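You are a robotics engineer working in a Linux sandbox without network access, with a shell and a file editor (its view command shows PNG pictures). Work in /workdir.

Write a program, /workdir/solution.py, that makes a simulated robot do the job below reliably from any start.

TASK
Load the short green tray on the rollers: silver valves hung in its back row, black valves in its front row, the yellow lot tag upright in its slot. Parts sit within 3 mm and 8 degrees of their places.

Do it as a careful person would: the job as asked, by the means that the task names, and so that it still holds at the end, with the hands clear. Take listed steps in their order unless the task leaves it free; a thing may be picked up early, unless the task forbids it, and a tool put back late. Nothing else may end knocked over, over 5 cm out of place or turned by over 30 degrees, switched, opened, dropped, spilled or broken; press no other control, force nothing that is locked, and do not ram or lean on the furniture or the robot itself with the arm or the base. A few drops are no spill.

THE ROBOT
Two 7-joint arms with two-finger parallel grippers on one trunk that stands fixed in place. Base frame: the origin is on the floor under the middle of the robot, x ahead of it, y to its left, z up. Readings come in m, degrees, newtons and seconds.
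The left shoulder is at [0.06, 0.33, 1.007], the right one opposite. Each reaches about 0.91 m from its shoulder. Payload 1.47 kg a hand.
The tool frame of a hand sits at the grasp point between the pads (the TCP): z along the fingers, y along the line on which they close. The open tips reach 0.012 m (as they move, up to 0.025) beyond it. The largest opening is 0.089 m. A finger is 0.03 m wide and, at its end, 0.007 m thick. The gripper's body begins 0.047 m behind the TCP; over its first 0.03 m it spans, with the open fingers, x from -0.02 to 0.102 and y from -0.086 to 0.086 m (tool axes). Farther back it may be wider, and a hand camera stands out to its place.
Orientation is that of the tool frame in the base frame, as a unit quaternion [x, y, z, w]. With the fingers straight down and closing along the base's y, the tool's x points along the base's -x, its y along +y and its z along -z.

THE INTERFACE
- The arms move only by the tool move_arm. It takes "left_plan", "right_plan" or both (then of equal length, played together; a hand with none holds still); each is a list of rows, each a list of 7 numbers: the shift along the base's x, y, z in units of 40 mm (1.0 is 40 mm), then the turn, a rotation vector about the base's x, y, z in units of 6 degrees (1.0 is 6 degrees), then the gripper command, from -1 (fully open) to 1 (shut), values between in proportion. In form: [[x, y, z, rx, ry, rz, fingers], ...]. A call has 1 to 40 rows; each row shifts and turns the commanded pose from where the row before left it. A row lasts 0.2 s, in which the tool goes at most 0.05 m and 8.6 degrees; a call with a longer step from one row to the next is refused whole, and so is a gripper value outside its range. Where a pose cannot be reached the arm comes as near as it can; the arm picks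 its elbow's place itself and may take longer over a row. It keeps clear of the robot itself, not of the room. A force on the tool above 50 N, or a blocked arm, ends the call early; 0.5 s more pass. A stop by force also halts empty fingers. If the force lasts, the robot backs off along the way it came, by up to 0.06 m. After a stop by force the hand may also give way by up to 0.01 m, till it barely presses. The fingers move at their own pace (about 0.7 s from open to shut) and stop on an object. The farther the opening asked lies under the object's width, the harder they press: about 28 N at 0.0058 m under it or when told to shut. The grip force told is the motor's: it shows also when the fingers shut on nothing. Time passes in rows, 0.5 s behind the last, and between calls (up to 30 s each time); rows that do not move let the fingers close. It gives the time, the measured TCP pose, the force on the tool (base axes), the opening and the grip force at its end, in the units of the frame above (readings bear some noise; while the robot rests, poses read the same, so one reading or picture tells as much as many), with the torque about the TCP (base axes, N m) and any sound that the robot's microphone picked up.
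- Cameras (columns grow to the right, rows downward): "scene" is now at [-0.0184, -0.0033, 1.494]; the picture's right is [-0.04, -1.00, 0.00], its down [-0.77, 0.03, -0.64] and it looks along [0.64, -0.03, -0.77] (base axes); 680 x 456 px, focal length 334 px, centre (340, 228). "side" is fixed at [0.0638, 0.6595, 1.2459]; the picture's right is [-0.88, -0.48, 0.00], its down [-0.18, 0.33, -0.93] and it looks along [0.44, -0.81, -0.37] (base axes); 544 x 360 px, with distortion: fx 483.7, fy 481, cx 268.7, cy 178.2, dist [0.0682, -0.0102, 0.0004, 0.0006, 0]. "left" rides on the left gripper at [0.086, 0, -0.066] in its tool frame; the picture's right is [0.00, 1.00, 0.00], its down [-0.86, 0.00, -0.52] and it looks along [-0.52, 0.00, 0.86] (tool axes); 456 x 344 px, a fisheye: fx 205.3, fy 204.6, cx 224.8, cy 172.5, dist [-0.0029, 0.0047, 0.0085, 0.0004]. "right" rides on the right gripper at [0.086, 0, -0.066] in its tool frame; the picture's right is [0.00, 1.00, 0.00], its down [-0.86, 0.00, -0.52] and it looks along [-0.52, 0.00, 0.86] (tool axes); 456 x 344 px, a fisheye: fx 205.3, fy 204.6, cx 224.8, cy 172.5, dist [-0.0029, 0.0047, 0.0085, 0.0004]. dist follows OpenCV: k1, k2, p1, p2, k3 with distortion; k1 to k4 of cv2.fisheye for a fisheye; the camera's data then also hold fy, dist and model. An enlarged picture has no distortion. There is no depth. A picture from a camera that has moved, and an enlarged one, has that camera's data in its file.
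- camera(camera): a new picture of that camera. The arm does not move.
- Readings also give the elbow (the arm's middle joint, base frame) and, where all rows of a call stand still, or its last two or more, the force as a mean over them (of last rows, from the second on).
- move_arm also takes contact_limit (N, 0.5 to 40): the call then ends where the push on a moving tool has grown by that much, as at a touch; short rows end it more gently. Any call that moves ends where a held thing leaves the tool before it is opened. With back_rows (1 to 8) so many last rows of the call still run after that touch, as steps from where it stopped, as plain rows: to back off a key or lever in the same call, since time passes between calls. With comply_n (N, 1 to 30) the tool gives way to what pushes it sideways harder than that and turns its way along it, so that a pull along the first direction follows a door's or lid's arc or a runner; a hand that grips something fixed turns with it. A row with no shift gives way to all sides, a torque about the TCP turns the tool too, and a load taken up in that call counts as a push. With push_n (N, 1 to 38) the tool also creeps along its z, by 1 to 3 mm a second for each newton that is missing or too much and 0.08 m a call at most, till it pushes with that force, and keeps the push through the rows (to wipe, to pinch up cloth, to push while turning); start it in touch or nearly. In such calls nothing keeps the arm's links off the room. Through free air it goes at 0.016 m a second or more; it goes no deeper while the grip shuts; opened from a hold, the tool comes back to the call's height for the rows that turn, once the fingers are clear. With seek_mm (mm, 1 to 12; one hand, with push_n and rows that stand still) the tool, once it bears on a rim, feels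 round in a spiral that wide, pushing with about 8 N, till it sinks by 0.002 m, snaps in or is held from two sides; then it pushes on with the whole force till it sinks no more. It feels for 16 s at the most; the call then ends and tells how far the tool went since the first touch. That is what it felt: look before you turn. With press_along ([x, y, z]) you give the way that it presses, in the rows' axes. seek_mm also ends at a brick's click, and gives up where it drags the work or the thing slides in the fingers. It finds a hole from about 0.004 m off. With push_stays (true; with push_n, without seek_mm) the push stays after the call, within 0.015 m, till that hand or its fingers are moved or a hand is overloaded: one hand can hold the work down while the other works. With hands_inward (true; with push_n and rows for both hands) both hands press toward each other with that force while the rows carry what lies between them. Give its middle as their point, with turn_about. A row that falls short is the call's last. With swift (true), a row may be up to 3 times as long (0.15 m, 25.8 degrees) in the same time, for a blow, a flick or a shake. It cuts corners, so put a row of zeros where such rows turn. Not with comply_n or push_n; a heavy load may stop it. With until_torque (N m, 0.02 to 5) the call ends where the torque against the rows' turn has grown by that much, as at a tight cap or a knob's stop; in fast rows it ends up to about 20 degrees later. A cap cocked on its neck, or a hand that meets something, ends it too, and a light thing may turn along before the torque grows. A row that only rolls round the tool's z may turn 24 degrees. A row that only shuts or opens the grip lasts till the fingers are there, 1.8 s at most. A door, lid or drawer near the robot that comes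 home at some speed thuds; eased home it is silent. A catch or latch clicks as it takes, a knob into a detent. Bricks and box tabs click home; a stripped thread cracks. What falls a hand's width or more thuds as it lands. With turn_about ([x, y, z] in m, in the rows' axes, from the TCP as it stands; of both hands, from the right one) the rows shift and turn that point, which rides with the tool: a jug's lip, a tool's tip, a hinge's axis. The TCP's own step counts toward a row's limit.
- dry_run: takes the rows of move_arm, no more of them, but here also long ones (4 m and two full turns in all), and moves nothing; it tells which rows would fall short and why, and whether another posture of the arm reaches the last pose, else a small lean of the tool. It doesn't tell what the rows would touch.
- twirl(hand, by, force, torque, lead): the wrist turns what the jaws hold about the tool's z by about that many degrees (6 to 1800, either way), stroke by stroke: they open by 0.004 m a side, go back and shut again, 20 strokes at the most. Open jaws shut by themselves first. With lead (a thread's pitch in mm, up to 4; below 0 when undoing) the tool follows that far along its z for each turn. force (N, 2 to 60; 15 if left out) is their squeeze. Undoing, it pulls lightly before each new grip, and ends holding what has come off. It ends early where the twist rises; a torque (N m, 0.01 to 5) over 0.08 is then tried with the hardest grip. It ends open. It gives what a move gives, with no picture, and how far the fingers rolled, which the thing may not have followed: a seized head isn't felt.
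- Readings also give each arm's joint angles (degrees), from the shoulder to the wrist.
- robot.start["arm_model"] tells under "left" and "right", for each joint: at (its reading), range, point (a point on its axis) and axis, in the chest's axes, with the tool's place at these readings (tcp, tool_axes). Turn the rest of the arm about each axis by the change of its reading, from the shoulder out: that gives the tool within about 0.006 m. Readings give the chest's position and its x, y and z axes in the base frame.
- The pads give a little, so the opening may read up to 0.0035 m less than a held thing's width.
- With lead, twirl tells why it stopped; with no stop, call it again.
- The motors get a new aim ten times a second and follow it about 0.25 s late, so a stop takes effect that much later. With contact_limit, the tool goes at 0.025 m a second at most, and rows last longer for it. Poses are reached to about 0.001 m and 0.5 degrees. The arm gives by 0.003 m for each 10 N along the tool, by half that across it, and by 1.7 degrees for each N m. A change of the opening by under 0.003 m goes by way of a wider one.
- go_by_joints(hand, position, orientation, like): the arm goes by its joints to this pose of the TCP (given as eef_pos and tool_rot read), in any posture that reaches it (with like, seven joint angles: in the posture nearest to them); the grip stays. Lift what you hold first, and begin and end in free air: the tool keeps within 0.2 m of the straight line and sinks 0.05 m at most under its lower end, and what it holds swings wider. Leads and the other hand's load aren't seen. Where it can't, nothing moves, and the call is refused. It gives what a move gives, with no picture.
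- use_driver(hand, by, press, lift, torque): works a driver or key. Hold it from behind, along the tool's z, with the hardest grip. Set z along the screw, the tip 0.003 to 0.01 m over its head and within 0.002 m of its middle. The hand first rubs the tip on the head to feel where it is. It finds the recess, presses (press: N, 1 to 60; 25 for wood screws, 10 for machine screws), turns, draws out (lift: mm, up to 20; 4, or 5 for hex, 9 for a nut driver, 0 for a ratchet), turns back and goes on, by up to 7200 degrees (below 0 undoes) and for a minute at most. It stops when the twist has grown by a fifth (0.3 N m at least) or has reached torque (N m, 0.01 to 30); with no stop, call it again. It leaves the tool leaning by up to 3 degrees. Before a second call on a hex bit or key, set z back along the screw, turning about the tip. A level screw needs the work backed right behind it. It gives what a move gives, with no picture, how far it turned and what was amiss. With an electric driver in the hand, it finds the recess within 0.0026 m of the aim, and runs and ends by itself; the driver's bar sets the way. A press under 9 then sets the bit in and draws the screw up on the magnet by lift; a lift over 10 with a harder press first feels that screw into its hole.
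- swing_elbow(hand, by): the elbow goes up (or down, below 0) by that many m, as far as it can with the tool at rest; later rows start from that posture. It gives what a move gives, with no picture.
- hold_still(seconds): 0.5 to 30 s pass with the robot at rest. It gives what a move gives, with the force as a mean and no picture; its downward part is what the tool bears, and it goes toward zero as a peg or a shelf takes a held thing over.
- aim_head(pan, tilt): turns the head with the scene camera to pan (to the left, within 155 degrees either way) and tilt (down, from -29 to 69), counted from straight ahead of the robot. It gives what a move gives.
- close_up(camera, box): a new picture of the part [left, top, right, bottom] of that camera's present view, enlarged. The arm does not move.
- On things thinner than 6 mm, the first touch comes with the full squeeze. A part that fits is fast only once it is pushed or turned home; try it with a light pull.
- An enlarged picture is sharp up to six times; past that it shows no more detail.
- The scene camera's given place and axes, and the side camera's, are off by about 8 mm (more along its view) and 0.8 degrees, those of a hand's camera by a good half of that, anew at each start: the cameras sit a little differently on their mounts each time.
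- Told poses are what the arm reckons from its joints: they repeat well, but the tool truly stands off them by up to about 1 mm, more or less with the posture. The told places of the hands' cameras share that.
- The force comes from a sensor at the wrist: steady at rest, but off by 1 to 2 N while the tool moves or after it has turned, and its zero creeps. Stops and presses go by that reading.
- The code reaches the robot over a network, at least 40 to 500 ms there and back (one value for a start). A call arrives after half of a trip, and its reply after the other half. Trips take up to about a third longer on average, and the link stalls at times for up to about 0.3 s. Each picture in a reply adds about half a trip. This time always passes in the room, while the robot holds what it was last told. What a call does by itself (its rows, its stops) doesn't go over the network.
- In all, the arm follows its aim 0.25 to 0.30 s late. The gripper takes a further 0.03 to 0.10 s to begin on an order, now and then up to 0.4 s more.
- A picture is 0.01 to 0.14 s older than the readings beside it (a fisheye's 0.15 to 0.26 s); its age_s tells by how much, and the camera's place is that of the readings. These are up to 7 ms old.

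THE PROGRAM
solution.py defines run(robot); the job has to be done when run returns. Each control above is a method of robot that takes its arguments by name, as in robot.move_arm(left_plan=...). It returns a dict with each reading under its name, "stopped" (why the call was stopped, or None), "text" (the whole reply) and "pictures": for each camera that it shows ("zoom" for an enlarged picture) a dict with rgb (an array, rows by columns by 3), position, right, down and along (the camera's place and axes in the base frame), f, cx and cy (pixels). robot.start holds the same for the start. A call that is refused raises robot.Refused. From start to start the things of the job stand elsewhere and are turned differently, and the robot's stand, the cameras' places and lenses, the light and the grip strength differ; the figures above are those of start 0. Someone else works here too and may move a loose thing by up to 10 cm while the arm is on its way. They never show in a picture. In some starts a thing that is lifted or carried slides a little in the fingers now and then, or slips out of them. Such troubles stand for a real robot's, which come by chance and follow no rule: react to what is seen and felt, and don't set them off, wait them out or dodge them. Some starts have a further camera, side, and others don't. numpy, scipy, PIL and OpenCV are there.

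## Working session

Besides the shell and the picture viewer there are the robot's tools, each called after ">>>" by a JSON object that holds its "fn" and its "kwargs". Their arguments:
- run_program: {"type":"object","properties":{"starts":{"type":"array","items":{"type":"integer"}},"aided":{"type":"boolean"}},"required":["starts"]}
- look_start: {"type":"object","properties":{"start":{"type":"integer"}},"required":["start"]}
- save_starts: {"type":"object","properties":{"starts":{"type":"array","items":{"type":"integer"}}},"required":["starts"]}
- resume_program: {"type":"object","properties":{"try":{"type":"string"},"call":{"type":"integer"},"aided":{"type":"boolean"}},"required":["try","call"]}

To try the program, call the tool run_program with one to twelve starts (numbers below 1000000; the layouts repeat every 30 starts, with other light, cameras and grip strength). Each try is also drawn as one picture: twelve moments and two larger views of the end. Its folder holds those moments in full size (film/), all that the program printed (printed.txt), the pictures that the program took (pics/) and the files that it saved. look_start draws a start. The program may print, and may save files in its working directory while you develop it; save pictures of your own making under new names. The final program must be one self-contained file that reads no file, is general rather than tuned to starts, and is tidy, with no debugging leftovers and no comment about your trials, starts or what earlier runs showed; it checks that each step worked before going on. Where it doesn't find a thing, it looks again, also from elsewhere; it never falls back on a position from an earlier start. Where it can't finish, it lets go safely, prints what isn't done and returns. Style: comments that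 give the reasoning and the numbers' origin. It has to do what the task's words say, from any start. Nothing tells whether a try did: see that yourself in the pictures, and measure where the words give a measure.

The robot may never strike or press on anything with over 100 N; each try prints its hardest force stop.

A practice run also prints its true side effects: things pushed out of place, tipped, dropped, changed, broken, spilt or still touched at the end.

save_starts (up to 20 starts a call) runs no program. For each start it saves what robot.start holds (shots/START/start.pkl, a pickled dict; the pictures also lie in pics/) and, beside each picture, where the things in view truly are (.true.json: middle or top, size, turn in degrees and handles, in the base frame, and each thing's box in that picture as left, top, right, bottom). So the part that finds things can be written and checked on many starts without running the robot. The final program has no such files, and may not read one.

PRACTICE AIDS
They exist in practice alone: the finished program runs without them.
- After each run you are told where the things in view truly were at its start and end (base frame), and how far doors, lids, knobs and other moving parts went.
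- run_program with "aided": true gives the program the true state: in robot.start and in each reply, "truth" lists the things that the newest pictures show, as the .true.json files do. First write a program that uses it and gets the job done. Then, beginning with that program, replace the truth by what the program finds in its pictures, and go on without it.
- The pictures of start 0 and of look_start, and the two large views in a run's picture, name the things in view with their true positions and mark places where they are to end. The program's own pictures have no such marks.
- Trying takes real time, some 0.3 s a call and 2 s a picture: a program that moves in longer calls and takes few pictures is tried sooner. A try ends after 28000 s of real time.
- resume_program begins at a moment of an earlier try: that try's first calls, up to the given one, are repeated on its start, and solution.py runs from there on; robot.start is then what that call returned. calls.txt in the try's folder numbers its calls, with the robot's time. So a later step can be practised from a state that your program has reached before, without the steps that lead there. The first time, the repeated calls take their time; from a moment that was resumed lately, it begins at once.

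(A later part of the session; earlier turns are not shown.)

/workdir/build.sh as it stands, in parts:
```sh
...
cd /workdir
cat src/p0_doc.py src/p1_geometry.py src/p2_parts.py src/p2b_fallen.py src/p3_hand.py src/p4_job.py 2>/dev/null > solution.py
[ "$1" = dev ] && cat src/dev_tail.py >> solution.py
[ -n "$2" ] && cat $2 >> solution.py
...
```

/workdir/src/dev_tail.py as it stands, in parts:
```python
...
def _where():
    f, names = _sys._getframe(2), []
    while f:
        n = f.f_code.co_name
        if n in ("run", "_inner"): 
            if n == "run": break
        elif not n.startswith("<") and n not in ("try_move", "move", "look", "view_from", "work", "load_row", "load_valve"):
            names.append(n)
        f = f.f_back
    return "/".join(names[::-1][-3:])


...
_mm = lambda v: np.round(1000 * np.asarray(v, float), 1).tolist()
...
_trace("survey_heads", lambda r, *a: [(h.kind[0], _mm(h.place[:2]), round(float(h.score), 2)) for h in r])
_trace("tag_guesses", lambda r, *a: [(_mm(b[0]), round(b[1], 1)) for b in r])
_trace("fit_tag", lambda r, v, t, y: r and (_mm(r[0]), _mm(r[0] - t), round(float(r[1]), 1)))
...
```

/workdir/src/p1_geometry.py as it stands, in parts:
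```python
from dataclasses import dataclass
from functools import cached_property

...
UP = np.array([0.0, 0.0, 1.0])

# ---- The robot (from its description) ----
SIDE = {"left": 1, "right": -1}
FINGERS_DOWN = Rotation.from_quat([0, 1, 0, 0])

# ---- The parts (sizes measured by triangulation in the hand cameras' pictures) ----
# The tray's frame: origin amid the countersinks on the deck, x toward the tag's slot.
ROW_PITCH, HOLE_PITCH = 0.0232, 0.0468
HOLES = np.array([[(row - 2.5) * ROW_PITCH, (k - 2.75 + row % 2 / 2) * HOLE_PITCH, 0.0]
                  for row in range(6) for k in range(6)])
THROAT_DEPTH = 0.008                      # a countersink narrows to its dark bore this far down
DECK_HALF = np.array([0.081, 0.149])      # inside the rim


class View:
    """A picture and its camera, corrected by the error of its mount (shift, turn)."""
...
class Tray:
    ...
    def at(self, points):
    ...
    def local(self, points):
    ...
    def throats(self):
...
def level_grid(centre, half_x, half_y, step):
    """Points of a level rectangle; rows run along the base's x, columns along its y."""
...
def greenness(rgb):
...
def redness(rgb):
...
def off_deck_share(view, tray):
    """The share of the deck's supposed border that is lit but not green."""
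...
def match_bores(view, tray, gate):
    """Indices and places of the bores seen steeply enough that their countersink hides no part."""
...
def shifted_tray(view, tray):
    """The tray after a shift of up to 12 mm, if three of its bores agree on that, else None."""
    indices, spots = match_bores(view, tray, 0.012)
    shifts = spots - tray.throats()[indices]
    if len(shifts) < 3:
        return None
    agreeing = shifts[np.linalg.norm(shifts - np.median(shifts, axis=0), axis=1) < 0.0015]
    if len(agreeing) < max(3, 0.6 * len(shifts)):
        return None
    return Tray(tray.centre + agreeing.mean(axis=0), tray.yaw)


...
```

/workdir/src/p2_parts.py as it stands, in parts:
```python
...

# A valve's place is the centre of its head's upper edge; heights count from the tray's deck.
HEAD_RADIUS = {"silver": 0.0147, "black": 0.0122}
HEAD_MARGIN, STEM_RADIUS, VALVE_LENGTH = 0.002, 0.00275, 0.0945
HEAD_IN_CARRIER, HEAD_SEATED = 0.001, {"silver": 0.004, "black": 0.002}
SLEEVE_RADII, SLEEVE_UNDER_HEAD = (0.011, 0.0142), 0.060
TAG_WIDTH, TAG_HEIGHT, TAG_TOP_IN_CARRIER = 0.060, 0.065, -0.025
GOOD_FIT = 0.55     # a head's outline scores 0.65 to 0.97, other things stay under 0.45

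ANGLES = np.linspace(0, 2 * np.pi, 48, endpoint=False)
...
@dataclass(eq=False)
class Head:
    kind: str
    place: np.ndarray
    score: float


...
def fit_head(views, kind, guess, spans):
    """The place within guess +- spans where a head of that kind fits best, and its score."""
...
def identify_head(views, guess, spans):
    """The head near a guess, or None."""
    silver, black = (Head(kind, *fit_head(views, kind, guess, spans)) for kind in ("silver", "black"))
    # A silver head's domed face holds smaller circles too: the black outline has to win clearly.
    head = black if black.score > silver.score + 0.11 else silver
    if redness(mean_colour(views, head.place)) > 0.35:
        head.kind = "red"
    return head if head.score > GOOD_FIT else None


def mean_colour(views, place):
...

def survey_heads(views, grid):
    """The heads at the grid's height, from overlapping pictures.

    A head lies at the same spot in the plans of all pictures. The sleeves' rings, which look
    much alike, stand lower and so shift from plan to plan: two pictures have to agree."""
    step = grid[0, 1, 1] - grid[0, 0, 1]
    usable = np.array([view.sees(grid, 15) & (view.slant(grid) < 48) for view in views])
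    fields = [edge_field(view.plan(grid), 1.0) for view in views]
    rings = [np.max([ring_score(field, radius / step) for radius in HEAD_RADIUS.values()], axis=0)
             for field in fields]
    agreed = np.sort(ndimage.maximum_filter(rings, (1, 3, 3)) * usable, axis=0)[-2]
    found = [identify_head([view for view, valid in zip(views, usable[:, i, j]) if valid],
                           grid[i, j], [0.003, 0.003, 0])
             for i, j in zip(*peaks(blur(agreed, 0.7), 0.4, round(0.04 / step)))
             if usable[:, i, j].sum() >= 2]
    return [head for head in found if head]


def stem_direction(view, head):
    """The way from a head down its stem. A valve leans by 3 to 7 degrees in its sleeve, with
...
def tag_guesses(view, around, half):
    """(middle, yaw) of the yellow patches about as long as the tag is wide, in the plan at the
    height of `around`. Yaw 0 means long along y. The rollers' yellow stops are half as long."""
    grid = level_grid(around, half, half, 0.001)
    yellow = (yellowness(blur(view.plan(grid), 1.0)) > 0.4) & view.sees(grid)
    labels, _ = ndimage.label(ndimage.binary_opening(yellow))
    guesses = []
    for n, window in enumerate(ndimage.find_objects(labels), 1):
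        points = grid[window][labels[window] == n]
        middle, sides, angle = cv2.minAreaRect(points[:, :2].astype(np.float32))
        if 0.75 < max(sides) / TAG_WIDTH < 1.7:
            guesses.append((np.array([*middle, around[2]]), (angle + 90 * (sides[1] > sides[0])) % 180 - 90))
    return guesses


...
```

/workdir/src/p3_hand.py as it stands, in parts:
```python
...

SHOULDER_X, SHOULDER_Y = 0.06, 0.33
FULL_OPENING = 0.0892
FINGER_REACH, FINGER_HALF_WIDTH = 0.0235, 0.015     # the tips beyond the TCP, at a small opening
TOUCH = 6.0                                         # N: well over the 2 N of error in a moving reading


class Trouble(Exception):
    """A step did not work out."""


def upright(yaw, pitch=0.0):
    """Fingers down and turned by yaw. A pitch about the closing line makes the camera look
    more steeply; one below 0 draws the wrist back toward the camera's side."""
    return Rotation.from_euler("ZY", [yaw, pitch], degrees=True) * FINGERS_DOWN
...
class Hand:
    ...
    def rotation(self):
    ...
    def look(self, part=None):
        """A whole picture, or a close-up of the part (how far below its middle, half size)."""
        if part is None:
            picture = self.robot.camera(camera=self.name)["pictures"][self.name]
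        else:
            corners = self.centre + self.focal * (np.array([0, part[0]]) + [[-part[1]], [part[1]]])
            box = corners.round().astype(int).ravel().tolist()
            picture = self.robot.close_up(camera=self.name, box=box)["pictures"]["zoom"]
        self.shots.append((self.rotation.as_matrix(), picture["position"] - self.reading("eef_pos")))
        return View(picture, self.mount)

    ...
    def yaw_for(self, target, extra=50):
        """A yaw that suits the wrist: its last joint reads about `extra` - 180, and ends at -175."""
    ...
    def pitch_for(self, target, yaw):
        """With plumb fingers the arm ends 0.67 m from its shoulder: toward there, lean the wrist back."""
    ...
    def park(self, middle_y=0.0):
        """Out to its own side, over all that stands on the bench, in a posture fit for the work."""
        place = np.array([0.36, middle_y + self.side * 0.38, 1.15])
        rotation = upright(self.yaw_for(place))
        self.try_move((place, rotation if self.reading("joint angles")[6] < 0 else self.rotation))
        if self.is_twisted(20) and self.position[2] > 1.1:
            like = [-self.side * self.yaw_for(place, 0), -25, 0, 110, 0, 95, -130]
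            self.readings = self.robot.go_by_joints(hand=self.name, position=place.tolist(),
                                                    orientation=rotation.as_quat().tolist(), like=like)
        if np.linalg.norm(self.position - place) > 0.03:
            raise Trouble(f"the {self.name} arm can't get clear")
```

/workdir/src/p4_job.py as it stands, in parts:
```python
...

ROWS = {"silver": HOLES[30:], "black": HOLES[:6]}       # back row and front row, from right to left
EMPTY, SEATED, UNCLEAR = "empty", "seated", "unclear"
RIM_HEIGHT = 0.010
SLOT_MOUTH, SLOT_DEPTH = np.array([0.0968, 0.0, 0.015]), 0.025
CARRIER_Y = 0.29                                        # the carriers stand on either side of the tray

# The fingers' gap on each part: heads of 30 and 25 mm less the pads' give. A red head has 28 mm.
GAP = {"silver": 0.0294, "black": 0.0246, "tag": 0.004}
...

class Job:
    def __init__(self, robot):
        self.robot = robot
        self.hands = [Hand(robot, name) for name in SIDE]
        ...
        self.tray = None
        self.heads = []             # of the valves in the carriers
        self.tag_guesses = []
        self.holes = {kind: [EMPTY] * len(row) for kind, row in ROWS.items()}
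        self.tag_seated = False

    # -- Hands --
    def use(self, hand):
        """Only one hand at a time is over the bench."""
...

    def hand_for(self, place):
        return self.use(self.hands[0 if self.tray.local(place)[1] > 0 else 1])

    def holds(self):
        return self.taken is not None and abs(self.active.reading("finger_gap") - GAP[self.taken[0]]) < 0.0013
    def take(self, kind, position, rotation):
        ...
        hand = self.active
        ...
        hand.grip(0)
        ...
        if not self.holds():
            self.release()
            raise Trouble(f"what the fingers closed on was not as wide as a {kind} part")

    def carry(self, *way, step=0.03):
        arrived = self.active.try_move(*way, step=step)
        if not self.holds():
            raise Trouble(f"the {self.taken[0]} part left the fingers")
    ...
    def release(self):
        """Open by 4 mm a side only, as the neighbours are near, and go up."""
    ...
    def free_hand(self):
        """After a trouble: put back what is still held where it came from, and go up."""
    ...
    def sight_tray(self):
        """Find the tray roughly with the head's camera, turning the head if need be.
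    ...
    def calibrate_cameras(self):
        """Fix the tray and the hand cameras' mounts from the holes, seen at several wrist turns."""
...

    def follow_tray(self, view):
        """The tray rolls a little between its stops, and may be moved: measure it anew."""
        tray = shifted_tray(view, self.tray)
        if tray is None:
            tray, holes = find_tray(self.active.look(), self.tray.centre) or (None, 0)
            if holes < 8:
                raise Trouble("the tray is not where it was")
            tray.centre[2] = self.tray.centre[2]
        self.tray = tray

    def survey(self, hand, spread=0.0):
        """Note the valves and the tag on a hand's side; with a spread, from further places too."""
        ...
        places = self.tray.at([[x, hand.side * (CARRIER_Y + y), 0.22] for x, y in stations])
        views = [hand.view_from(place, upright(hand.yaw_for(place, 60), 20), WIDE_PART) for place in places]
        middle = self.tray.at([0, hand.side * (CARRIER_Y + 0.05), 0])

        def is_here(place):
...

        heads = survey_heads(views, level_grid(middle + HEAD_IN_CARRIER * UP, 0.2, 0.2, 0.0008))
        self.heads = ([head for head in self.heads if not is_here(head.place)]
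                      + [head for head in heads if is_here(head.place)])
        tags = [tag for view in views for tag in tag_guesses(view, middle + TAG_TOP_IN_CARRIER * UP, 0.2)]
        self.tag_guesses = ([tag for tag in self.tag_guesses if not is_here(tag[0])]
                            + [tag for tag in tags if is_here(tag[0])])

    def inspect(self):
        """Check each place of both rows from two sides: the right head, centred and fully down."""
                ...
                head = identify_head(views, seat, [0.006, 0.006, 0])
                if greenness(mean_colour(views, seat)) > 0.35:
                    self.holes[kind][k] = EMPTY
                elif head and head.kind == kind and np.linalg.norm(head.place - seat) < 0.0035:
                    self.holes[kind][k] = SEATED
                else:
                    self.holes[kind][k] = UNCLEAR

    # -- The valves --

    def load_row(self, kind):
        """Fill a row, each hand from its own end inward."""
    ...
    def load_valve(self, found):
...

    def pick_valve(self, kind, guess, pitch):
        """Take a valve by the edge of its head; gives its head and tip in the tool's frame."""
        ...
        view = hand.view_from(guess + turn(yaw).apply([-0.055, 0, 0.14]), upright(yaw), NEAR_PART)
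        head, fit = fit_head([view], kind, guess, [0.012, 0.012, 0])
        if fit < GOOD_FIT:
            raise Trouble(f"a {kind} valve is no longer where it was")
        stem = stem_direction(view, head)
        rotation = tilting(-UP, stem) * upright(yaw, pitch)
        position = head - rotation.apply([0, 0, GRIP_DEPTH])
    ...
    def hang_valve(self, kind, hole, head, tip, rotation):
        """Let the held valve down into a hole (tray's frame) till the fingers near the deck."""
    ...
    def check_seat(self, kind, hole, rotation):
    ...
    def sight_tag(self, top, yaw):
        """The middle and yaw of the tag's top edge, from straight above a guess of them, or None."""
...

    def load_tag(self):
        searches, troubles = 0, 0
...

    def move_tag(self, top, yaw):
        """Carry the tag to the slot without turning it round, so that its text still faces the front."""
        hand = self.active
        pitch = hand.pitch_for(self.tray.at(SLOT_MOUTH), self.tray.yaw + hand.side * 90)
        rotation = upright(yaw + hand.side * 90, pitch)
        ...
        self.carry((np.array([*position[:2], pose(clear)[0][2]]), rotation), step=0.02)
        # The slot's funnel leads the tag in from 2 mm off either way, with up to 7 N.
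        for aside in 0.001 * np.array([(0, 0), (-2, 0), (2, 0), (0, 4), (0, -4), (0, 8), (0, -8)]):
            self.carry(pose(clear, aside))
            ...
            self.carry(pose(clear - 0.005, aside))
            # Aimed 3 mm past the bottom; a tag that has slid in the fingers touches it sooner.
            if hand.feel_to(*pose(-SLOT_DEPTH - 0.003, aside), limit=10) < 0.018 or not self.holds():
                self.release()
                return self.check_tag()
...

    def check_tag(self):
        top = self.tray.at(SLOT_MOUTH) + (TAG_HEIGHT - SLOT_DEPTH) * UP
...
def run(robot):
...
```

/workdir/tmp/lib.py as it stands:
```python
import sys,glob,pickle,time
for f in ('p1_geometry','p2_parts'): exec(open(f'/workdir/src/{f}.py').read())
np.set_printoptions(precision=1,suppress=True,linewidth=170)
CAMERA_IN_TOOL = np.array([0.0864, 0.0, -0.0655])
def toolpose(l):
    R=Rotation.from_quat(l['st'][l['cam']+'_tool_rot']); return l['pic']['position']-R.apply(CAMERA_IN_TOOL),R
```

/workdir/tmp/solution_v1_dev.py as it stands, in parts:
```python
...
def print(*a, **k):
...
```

```bash
cd /workdir && cat > tmp/guards.py <<'EOF'
import pickle,sys,glob
exec(open('tmp/lib.py').read())
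np.set_printoptions(precision=2)
from multiprocessing import Pool
def one(run):
    L=pickle.load(open(run+'/log.pkl','rb')); out=[]
    for k,e in enumerate(L[:-1]):
        if e['cam']=='scene' or not e['mounts'] or not e['tray']: continue
        v=View(e['pic'],e['mounts'][e['cam']])
        if e['tag'] in('hang_valve','check_seat','move_tag'):
            c,y=L[k+1]['tray']; t=Tray(c,y)
            out.append((e['tag']+' true',off_deck_share(v,t)))
            for d in ((0,HOLE_PITCH,0),(0,-HOLE_PITCH,0),(ROW_PITCH,HOLE_PITCH/2,0),(-ROW_PITCH,HOLE_PITCH/2,0)):
                out.append((e['tag']+' alias',off_deck_share(v,Tray(t.at(d),y))))
        if e['tag']=='pick_valve':
            p,R=toolpose(e); g=v.origin+R.apply([-0.055,0,0.14])
            T=[t for t in e['truth'] if 'valve' in t['name'] and 'carrier' not in t['name']]
            t=min(T,key=lambda t:np.linalg.norm((t['centre']-g)[:2]))
            if np.linalg.norm((t['centre']-g)[:2])>0.015: continue
            g[2]=e['tray'][0][2]+0.001
            s=fit_head([v],'silver',g,[0.012,0.012,0]); b=fit_head([v],'black',g,[0.012,0.012,0])
            out.append((t['name'][:5]+' diff',b[1]-s[1])); out.append((t['name'][:5]+' red',redness(mean_colour([v],b[0]))))
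    return out
res={}
for o in Pool(8).map(one,sorted(glob.glob('runs/008*')+glob.glob('runs/010*'))):
    for k,v in o: res.setdefault(k,[]).append(v)
for k,v in sorted(res.items()): print(k,len(v),np.percentile(v,[0,5,25,50,75,95,100]))
EOF
python tmp/guards.py
```

```text
black diff 120 [0.29 0.36 0.43 0.48 0.53 0.58 0.64]
black red 120 [-0.09 -0.03  0.01  0.04  0.06  0.09  0.14]
check_seat alias 960 [0.   0.   0.03 0.1  0.2  0.33 0.48]
check_seat true 240 [0.   0.   0.   0.   0.03 0.07 0.1 ]
hang_valve alias 960 [0.   0.   0.02 0.08 0.15 0.3  0.47]
hang_valve true 240 [0.   0.   0.   0.   0.02 0.03 0.07]
move_tag alias 104 [0.   0.02 0.03 0.1  0.12 0.13 0.17]
move_tag true 26 [0.   0.   0.   0.   0.02 0.05 0.08]
silve diff 121 [-0.45 -0.4  -0.34 -0.29 -0.25 -0.19 -0.09]
silve red 121 [-0.09 -0.02  0.    0.02  0.04  0.07  0.12]
```

```bash
cd /workdir && cat runs/00[678]*/dev.txt runs/010*/dev.txt | grep shifted_tray | python3 -c "
import sys,re,numpy as np
L=list(sys.stdin); print(len(L),'None:',sum('None' in l for l in L))
v=np.array([np.hypot(*[float(x) for x in re.findall(r'-?\d+\.\d+',l)][:2]) for l in L if 'None' not in l]); print(np.percentile(v,[50,90,99,100]))"
cat runs/00[678]*/dev.txt runs/010*/dev.txt | grep 'calibrate (' | sed 's/np.float64//g' | awk '{print $5,$NF}' | tr '\n' ' '; echo; for d in runs/008* runs/010*; do grep find_tray $d/dev.txt | awk '{printf "%s", $NF" "}' | tr -d ')'; echo -n '| '; done; echo; grep -c 'sight_tray' runs/010*/dev.txt | cut -d: -f2 | tr '\n' ' '
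```

```text
742 None: 2
[0.58309519 1.22228317 2.3955654  3.32415403]
879.6], (0.19)) 879.2], (0.23)) 879.7], (0.24)) 879.5], (0.2)) 878.6], (0.18)) 879.5], (0.23)) 878.7], (0.19)) 878.6], (0.19)) 878.9], (0.21)) 879.2], (0.17)) 879.7], (0.16)) 878.6], (0.28)) 879.3], (0.19)) 879.0], (0.25)) 879.0], (0.23)) 880.9], (0.25)) 879.3], (0.15)) 879.6], (0.23)) 878.9], (0.22)) 879.6], (0.15)) 879.5], (0.24)) 880.2], (0.2)) 879.3], (0.24)) 878.5], (0.27)) 879.9], (0.25)) 879.6], (0.17)) 879.7], (0.17)) 
36 36 35 19 31 35 36 16 24 | 36 36 35 18 30 36 36 18 26 | 36 36 36 19 27 35 36 17 28 | 36 35 36 18 25 35 36 17 24 | 36 36 36 16 26 36 36 21 27 | 36 36 36 18 30 36 36 18 27 | 36 36 36 19 29 36 36 18 27 | 36 35 35 19 30 36 36 18 23 | 36 36 36 19 32 36 36 17 31 | 36 36 36 18 28 36 36 19 31 | 36 35 36 19 31 36 35 20 33 | 36 36 35 20 32 36 36 15 24 | 36 36 36 19 30 36 36 15 24 | 36 36 36 18 29 36 36 18 28 | 36 36 36 20 30 35 35 19 26 20 | 36 36 36 20 32 36 36 18 28 | 35 35 36 18 28 36 36 17 29 19 | 36 36 36 17 28 36 35 19 31 | 36 35 35 20 30 36 36 16 23 | 36 36 35 18 31 35 36 18 26 | 
2 2 2 2 2 2 2 2 2 2 
```

```bash
cd /workdir && grep -B2 -A2 'shifted_tray None' runs/010*/dev.txt | cut -c1-170; cat > tmp/nb.py <<'EOF'
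import pickle,sys,glob
exec(open('tmp/lib.py').read())
from multiprocessing import Pool
def one(run):
    L=pickle.load(open(run+'/log.pkl','rb')); out=[]
    for k,e in enumerate(L[:-1]):
        if e['tag'] in('hang_valve','check_seat','move_tag'):
            v=View(e['pic'],e['mounts'][e['cam']]); t=Tray(*e['tray']); i,s=match_bores(v,t,0.008)
            sh=s-t.throats()[i]; a=(np.linalg.norm(sh-np.median(sh,axis=0),axis=1)<0.0015).sum() if len(sh) else 0
            out.append((a,len(i),run[5:],k,e['tag']))
    return out
R=sorted(sum(Pool(8).map(one,sorted(glob.glob('runs/008*')+glob.glob('runs/010*'))),[]))
print(R[:14]); print(np.percentile([r[0] for r in R],[5,25,50,75]))
EOF
python tmp/nb.py
```

```text
runs/010_start36/dev.txt-206 check_seat move l 343.9 [ 0.3829 -0.1224  0.9742] [0 0 0] F [0.0, 0.0, 0.2] gap 0.0333 j [  54   16    0   95    0   69 -125] ez 1.273 ('bla'
runs/010_start36/dev.txt-207 check_seat close_up left log 53
runs/010_start36/dev.txt:   > shifted_tray None
runs/010_start36/dev.txt-208 check_seat/follow_tray camera left log 54
runs/010_start36/dev.txt-   > find_tray ([428.6, -133.8, 880.7], np.float64(0.4), 20)
--
runs/010_start38/dev.txt-207 check_seat move l 318.0 [0.3346 0.0764 0.9734] [0 0 0] F [-0.2, 0.0, -0.3] gap 0.0332 j [  20  -20   20  135    7   64 -143] ez 1.2989 ('bla'
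runs/010_start38/dev.txt-208 check_seat close_up left log 53
runs/010_start38/dev.txt:   > shifted_tray None
runs/010_start38/dev.txt-209 check_seat/follow_tray camera left log 54
runs/010_start38/dev.txt-   > find_tray ([378.7, 64.8, 879.6], np.float64(0.1), 19)
[(np.int64(0), 2, '010_start36', 53, 'check_seat'), (np.int64(2), 2, '010_start38', 53, 'check_seat'), (np.int64(3), 3, '008_start2', 56, 'move_tag'), (np.int64(3), 3, '008_start8', 56, 'move_tag'), (np.int64(3), 3, '010_start32', 56, 'move_tag'), (np.int64(3), 3, '010_start33', 50, 'check_seat'), (np.int64(3), 3, '010_start33', 56, 'move_tag'), (np.int64(3), 3, '010_start36', 57, 'move_tag'), (np.int64(4), 4, '008_start11', 57, 'move_tag'), (np.int64(4), 4, '008_start11', 58, 'move_tag'), (np.int64(4), 4, '008_start30', 38, 'check_seat'), (np.int64(4), 4, '008_start30', 58, 'move_tag'), (np.int64(4), 4, '008_start4', 38, 'check_seat'), (np.int64(4), 4, '008_start5', 38, 'check_seat')]
[ 4.2  7.  10.  13. ]
```

```bash
cd /workdir && cat > src/p0_doc.py <<'EOF'
"""Load the short green tray: silver valves into its back row, black valves into its front row,
then the yellow lot tag into its slot. The red valves stay in their carriers.

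1. The head's camera finds the tray roughly by its pattern of holes. Each hand's camera then sees
   that pattern from four sides, which fixes both the tray and the camera's mount.
2. The hand cameras survey the carriers on either side for valve heads and the tag.
3. Each part is measured again from close by, gripped and checked by its width, and drawn out.
   Over the tray, one picture shows where the tray stands now and how the part hangs in the fingers.
   The part is let down by feel, released, and looked at in its place.
4. After a trouble, what is still held is put back, and the tray and the carriers are looked over anew.

Lengths are in metres and in the base frame unless a name says otherwise.
"""
EOF
python - <<'EOF'
def edit(p, pairs):
    s=open(p).read()
    for a,b in pairs:
        assert s.count(a)==1,(p,a,s.count(a)); s=s.replace(a,b)
    open(p,'w').write(s)
edit('src/p1_geometry.py',[
('''# ---- The robot (from its description) ----
SIDE = {"left": 1, "right": -1}
FINGERS_DOWN = Rotation.from_quat([0, 1, 0, 0])

# ---- The parts (sizes measured by triangulation in the hand cameras' pictures) ----
# The tray's frame: origin amid the countersinks on the deck, x toward the tag's slot.
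ROW_PITCH, HOLE_PITCH = 0.0232, 0.0468
HOLES = np.array([[(row - 2.5) * ROW_PITCH, (k - 2.75 + row % 2 / 2) * HOLE_PITCH, 0.0]
                  for row in range(6) for k in range(6)])
THROAT_DEPTH = 0.008                      # a countersink narrows to its dark bore this far down
DECK_HALF = np.array([0.081, 0.149])      # inside the rim

''','''# ---- The robot ----

SIDE = {"left": 1, "right": -1}
SHOULDER_X, SHOULDER_Y = 0.06, 0.33
FINGERS_DOWN = Rotation.from_quat([0, 1, 0, 0])
FULL_OPENING = 0.0892
FINGER_REACH, FINGER_HALF_WIDTH = 0.0235, 0.015     # the tips beyond the TCP, at a small opening
TOUCH = 6.0                                         # N: well over the 2 N of error in a moving reading

# Parts of a hand camera's picture (radians below its middle, half size): the ground ahead of
# the fingers, wide and near, and what the fingers hold.
WIDE_PART, NEAR_PART, HELD_PART = (-0.16, 0.535), (-0.21, 0.39), (0.11, 0.46)

# ---- The things: their sizes come from triangulation in the hand cameras' pictures ----

# The tray's frame has its origin on the deck amid the countersinks, and x toward the tag's slot.
ROW_PITCH, HOLE_PITCH = 0.0232, 0.0468
HOLES = np.array([[(row - 2.5) * ROW_PITCH, (k - 2.75 + row % 2 / 2) * HOLE_PITCH, 0.0]
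                  for row in range(6) for k in range(6)])
ROWS = {"silver": HOLES[30:], "black": HOLES[:6]}   # back row and front row, from right to left
THROAT_DEPTH = 0.008                                # a countersink narrows to its dark bore this far down
DECK_HALF, RIM_HEIGHT = np.array([0.081, 0.149]), 0.010
SLOT_MOUTH, SLOT_DEPTH = np.array([0.0968, 0.0, 0.015]), 0.025
CARRIER_Y = 0.29                                    # a carrier stands on the rollers at either end

# A part's place is the middle of its upper edge; these heights count from the tray's deck.
HEAD_IN_CARRIER, HEAD_SEATED = 0.001, {"silver": 0.004, "black": 0.002}
TAG_TOP_IN_CARRIER = -0.025
HEAD_RADIUS = {"silver": 0.0147, "black": 0.0122}
HEAD_MARGIN, STEM_RADIUS, VALVE_LENGTH = 0.002, 0.00275, 0.0945
SLEEVE_RADII, SLEEVE_UNDER_HEAD = (0.011, 0.0142), 0.060
TAG_WIDTH, TAG_HEIGHT = 0.060, 0.065

# The fingers' gap on each part: heads of 30 and 25 mm less the pads' give. A red head has 28 mm.
GAP = {"silver": 0.0294, "black": 0.0246, "tag": 0.004}


# ---- Geometry and pictures ----
'''),
('''    """The tray after a shift of up to 12 mm, if three of its bores agree on that, else None."""
    indices, spots = match_bores(view, tray, 0.012)''','''    """The tray after a shift of up to 8 mm, if three of its bores agree on that, else None."""
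    indices, spots = match_bores(view, tray, 0.008)'''),
('''    if len(agreeing) < max(3, 0.6 * len(shifts)):
        return None
''','''    # After a shift by whole holes the bores would agree too, but the deck's border would not.
    if len(agreeing) < max(3, 0.6 * len(shifts)) or off_deck_share(view, tray) > 0.2:
        return None
''')])
edit('src/p2_parts.py',[
('''# A valve's place is the centre of its head's upper edge; heights count from the tray's deck.
HEAD_RADIUS = {"silver": 0.0147, "black": 0.0122}
HEAD_MARGIN, STEM_RADIUS, VALVE_LENGTH = 0.002, 0.00275, 0.0945
HEAD_IN_CARRIER, HEAD_SEATED = 0.001, {"silver": 0.004, "black": 0.002}
SLEEVE_RADII, SLEEVE_UNDER_HEAD = (0.011, 0.0142), 0.060
TAG_WIDTH, TAG_HEIGHT, TAG_TOP_IN_CARRIER = 0.060, 0.065, -0.025
GOOD_FIT = 0.55     # a head's outline scores 0.65 to 0.97, other things stay under 0.45
''','''GOOD_FIT = 0.55     # an edge runs along more than half of the supposed outline
'''),
('''class Head:
    kind: str
    place: np.ndarray
    score: float
''','''class Part:
    kind: str
    place: np.ndarray
    score: float        # how well it was seen, up to 1
    yaw: float = 0.0    # of a tag, in degrees; 0 is long along y
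'''),
("(Head(kind, *fit_head","(Part(kind, *fit_head"),
('''    """(middle, yaw) of the yellow patches about as long as the tag is wide, in the plan at the
    height of `around`. Yaw 0 means long along y. The rollers' yellow stops are half as long."""''',
'''    """The yellow patches about as long as the tag is wide, in the plan at the height of
    `around`. The rollers' yellow stops are half as long."""'''),
('''        if 0.75 < max(sides) / TAG_WIDTH < 1.7:
            guesses.append((np.array([*middle, around[2]]), (angle + 90 * (sides[1] > sides[0])) % 180 - 90))
''','''        length, yaw = max(sides) / TAG_WIDTH, (angle + 90 * (sides[1] > sides[0])) % 180 - 90
        if 0.75 < length < 1.7:
            guesses.append(Part("tag", np.array([*middle, around[2]]), 1 - abs(length - 1), yaw))
''')])
edit('src/p3_hand.py',[
('''SHOULDER_X, SHOULDER_Y = 0.06, 0.33
FULL_OPENING = 0.0892
FINGER_REACH, FINGER_HALF_WIDTH = 0.0235, 0.015     # the tips beyond the TCP, at a small opening
TOUCH = 6.0                                         # N: well over the 2 N of error in a moving reading


''',''),
('''    """A step did not work out."""
''','''    """A step did not work out."""


class TrayLost(Trouble):
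    """The tray is not where it was last seen."""
'''),
('''            self.readings = self.robot.go_by_joints(hand=self.name, position=place.tolist(),
                                                    orientation=rotation.as_quat().tolist(), like=like)
''','''            with suppress(self.robot.Refused):      # then it works on in the posture that it has
                self.readings = self.robot.go_by_joints(hand=self.name, position=place.tolist(),
                                                        orientation=rotation.as_quat().tolist(), like=like)
'''),
('''        """A whole picture, or a close-up of the part (how far below its middle, half size)."""''','''        """A whole picture, or a close-up of a part of it."""'''),
])
edit('src/p1_geometry.py',[("from dataclasses import dataclass\n","from contextlib import suppress\nfrom dataclasses import dataclass\n")])
s=open('src/p4_job.py').read()
a=s.index('ROWS = {'); b=s.index('class Job:')
s=s[:a]+'''EMPTY, SEATED, UNCLEAR = "empty", "seated", "unclear"
GRIP_DEPTH = 0.003      # of a part's top beyond the TCP: 20 mm of pad stay under it against slides
CARRY_HEIGHT = 0.030    # of a part's lower end over the deck: it clears the rim after any such slide


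'''+s[b:]
open('src/p4_job.py','w').write(s)
a=s.index('    def load_row'); b=s.index('    def pick_valve')
old_row=s[a:b]
a=s.index('    def load_tag'); b=s.index('    def move_tag')
old_tag=s[a:b]
a=s.index('    def check_tag')
old_end=s[a:]
a=s.index('    def follow_tray'); b=s.index('    def survey')
old_follow=s[a:b]
edit('src/p4_job.py',[
('''        self.heads = []             # of the valves in the carriers
        self.tag_guesses = []
        self.holes = {kind: [EMPTY] * len(row) for kind, row in ROWS.items()}
        self.tag_seated = False
''','''        self.parts = []             # seen in the carriers
        # The tray's places, in the order of the task and of the leaflet behind the tray.
        self.places = {"silver": [EMPTY] * 6, "black": [EMPTY] * 6, "tag": [EMPTY]}
'''),
(old_follow,'''    def follow_tray(self, view):
        """The tray rolls a little between its stops, and may be moved: measure it anew."""
        tray = shifted_tray(view, self.tray) or shifted_tray(self.active.look(), self.tray)
        if tray is None:
            raise TrayLost("the tray is not where it was")
        self.tray = tray

'''),
('''        heads = survey_heads(views, level_grid(middle + HEAD_IN_CARRIER * UP, 0.2, 0.2, 0.0008))
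        self.heads = ([head for head in self.heads if not is_here(head.place)]
                      + [head for head in heads if is_here(head.place)])
        tags = [tag for view in views for tag in tag_guesses(view, middle + TAG_TOP_IN_CARRIER * UP, 0.2)]
        self.tag_guesses = ([tag for tag in self.tag_guesses if not is_here(tag[0])]
                            + [tag for tag in tags if is_here(tag[0])])
''','''        found = survey_heads(views, level_grid(middle + HEAD_IN_CARRIER * UP, 0.2, 0.2, 0.0008))
        for view in views:
            found += tag_guesses(view, middle + TAG_TOP_IN_CARRIER * UP, 0.2)
        self.parts = ([part for part in self.parts if not is_here(part.place)]
                      + [part for part in found if is_here(part.place)])
'''),
("    def inspect(self):","    def inspect_rows(self):"),
('''                if greenness(mean_colour(views, seat)) > 0.35:
                    self.holes[kind][k] = EMPTY''','''                if greenness(mean_colour(views, seat)) > 0.35:
                    self.places[kind][k] = EMPTY'''),
('''0.0035:
                    self.holes[kind][k] = SEATED
                else:
                    self.holes[kind][k] = UNCLEAR
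''','''0.0035:
                    self.places[kind][k] = SEATED
                else:
                    self.places[kind][k] = UNCLEAR
'''),
(old_row,'''    def load_valve(self, valve):
        """Each hand fills the row from its own end inward."""
        kind, hand = valve.kind, self.active
        empty = [k for k, state in enumerate(self.places[kind]) if state == EMPTY]
        k = empty[-1] if hand.side > 0 else empty[0]
        hole = ROWS[kind][k]
        # The fingers close along the row, off the back and front rims, as far as the wrist allows.
        yaw = self.tray.yaw + hand.side * max(0, hand.side * (hand.yaw_for(self.tray.at(hole), 20) - self.tray.yaw))
        pitch = hand.pitch_for(self.tray.at(hole), yaw)
        head, tip = self.pick_valve(kind, valve.place, pitch)
        self.places[kind][k] = UNCLEAR
        self.hang_valve(kind, hole, head, tip, upright(yaw, pitch))
        self.check_seat(kind, hole, upright(yaw, pitch))
        self.places[kind][k] = SEATED

'''),
('''        head, fit = fit_head([view], kind, guess, [0.012, 0.012, 0])
        if fit < GOOD_FIT:
            raise Trouble(f"a {kind} valve is no longer where it was")
        stem = stem_direction(view, head)
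''','''        valve = identify_head([view], guess, [0.012, 0.012, 0])
        if valve is None or valve.kind != kind:
            raise Trouble(f"a {kind} valve is no longer where it was")
        head, stem = valve.place, stem_direction(view, valve.place)
'''),
('''WIDE_PART)
        self.follow_tray(view)
        seat =''','''WIDE_PART)
        self.tray = shifted_tray(view, self.tray) or self.tray
        seat ='''),
(old_tag,''),
('''    def move_tag(self, top, yaw):
        """Carry the tag to the slot without turning it round, so that its text still faces the front."""
        hand = self.active
''','''    def load_tag(self, tag):
        """Carry the tag to the slot without turning it round, so that its text still faces the front."""
        hand = self.active
        found = self.sight_tag(tag.place, tag.yaw)
        if found is None:
            raise Trouble("the tag is no longer where it was")
        top, yaw = found
'''),
("        # The slot's funnel leads the tag in from 2 mm off either way, with up to 7 N.\n","        # The slot's funnel is only 2 mm wider than the tag all round: if it lands on the brim, feel about.\n"),
('''            # Aimed 3 mm past the bottom; a tag that has slid in the fingers touches it sooner.
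''','''            # Aimed 3 mm past the bottom; a tag that has slid in the fingers touches it sooner.
            # 10 N let the funnel nudge the tray, and are a third of what the pads hold.
'''),
('''                self.release()
                return self.check_tag()
''','''                self.release()
                self.inspect_slot()
                if self.lacking("tag"):
                    raise Trouble("the tag is not seen standing in its slot")
                return
'''),
(old_end,'''    def inspect_slot(self):
        top = self.tray.at(SLOT_MOUTH) + (TAG_HEIGHT - SLOT_DEPTH) * UP
        found = self.sight_tag(top, self.tray.yaw)
        if found is None:
            self.places["tag"][0] = EMPTY
        elif np.linalg.norm(found[0] - top) < 0.005 and abs(found[1] - self.tray.yaw) < 6:
            self.places["tag"][0] = SEATED
        else:
            self.places["tag"][0] = UNCLEAR

    # -- All of it --

    def lacking(self, kind):
        return sum(state != SEATED for state in self.places[kind])

    def next_part(self, kind):
        """Of the best-seen parts that there is room for, the nearest to the tray on the side
        of the hand that is out; None if there is none."""
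        def order(part):
            aside = self.tray.local(part.place)[1]
            return self.active.side * aside < 0, abs(aside)

        parts = sorted((part for part in self.parts if part.kind == kind), key=lambda part: -part.score)
        return min(parts[:self.places[kind].count(EMPTY)], key=order, default=None)

    def load(self, kind):
        """Fill the places of a kind. With no such part left in mind, look again, twice at most."""
        move, inspect = (self.load_tag, self.inspect_slot) if kind == "tag" else (self.load_valve, self.inspect_rows)
        searches, troubles = 0, 0
        while self.lacking(kind) and troubles < 8:
            try:
                part = self.next_part(kind)
                if part:
                    self.parts.remove(part)
                    self.use(self.hands[0 if self.tray.local(part.place)[1] > 0 else 1])
                    move(part)
                elif searches < 2:
                    searches += 1
                    inspect()
                    if EMPTY in self.places[kind]:
                        for hand in self.hands:
                            self.survey(hand, spread=0.04 * searches)
                else:
                    return
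            except Trouble as trouble:
                searches, troubles = 0, troubles + 1
                self.recover(trouble)

    def recover(self, trouble):
        print(f"Trying again, as {trouble}.")
        self.free_hand()
        if isinstance(trouble, TrayLost):
            self.calibrate_cameras()

    def work(self):
        for hand in self.hands:
            hand.park()
        self.tray = self.sight_tray()
        self.calibrate_cameras()
        for hand in reversed(self.hands):
            self.survey(hand)
        # What the closing look finds amiss gets a second round.
        for _ in range(2):
            for kind in self.places:
                self.load(kind)
            try:
                self.inspect_rows()
            except Trouble as trouble:
                self.recover(trouble)
                self.inspect_rows()
            if not any(map(self.lacking, self.places)):
                return


def run(robot):
    job = Job(robot)
    for step in (job.work, job.free_hand, lambda: job.use(None)):
        try:
            step()
        except (Trouble, robot.Refused) as trouble:
            print(f"Giving up, as {trouble}.")
    missing = [f"{job.lacking(kind)} {kind} part(s)" for kind in job.places if job.lacking(kind)]
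    print(f"Not in place: {', '.join(missing)}." if missing else "The tray is loaded.")
'''),
('''    def hand_for(self, place):
        return self.use(self.hands[0 if self.tray.local(place)[1] > 0 else 1])

''',''),
])
edit('src/dev_tail.py',[("[(_mm(b[0]), round(b[1], 1)) for b in r]","[(_mm(b.place), round(b.yaw, 1)) for b in r]"),('"load_row", "load_valve"','"load", "load_valve"')])
EOF
./build.sh dev; awk 'length>120' solution.py | head -5 | cut -c1-80; cat > tmp/pick_ident.py <<'EOF'
import pickle,glob
exec(open('tmp/lib.py').read())
from multiprocessing import Pool
def one(run):
    L=pickle.load(open(run+'/log.pkl','rb')); out=[]
    for k,e in enumerate(L[:-1]):
        if e['tag'] in('hang_valve','move_tag') or e['tag']=='inspect' and L[k-1]['tag']=='inspect':
            v=View(e['pic'],e['mounts'][e['cam']]); t=Tray(*e['tray']); out.append((round(off_deck_share(v,t),2),shifted_tray(v,t) is None,e['tag']))
    return out
R=sorted(sum(Pool(8).map(one,sorted(glob.glob('runs/008*')+glob.glob('runs/010*'))),[])); print(len(R),sum(r[1] for r in R),[(float(r[0]),r[2]) for r in R[-5:]])
EOF
python tmp/pick_ident.py
```

```text
1108 solution.py
                _LOG.append(dict(n=s._n, cam=kw["camera"], box=kw.get("box"), ta
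                                 tray=j and j.tray and (j.tray.centre.copy(), j.
                extra = [l[:150] for l in r["text"].split("\n") if l and not l.s
                held = [(t["name"][:3], np.round(1000 * R.inv().apply(t["centre"
                        if ("valve" in t["name"] or "tag" in t["name"]) and "car
277 0 [(0.05, 'move_tag'), (0.07, 'hang_valve'), (0.07, 'hang_valve'), (0.08, 'inspect'), (0.1, 'move_tag')]
```

```bash
cd /workdir && ls && cat build.sh && wc -l src/*.py solution.py && ls runs | tail -20
```

```text
build.sh
pics
runs
shots
solution.py
src
start0
tmp
#!/bin/bash
cd /workdir
cat src/p0_doc.py src/p1_geometry.py src/p2_parts.py src/p2b_fallen.py src/p3_hand.py src/p4_job.py 2>/dev/null > solution.py
[ "$1" = dev ] && cat src/dev_tail.py >> solution.py
[ -n "$2" ] && cat $2 >> solution.py
python -m py_compile solution.py && wc -l solution.py; rm -rf __pycache__
    95 src/dev_tail.py
    13 src/p0_doc.py
   315 src/p1_geometry.py
   167 src/p2_parts.py
   141 src/p3_hand.py
   377 src/p4_job.py
  1108 solution.py
  2216 total
008_start5
008_start6
008_start8
008_start9
009_start11
010_start32
010_start33
010_start34
010_start35
010_start36
010_start37
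010_start38
010_start39
010_start40
010_start41
011_start35
011_start7
012_start5
012_start7
012_start8
```

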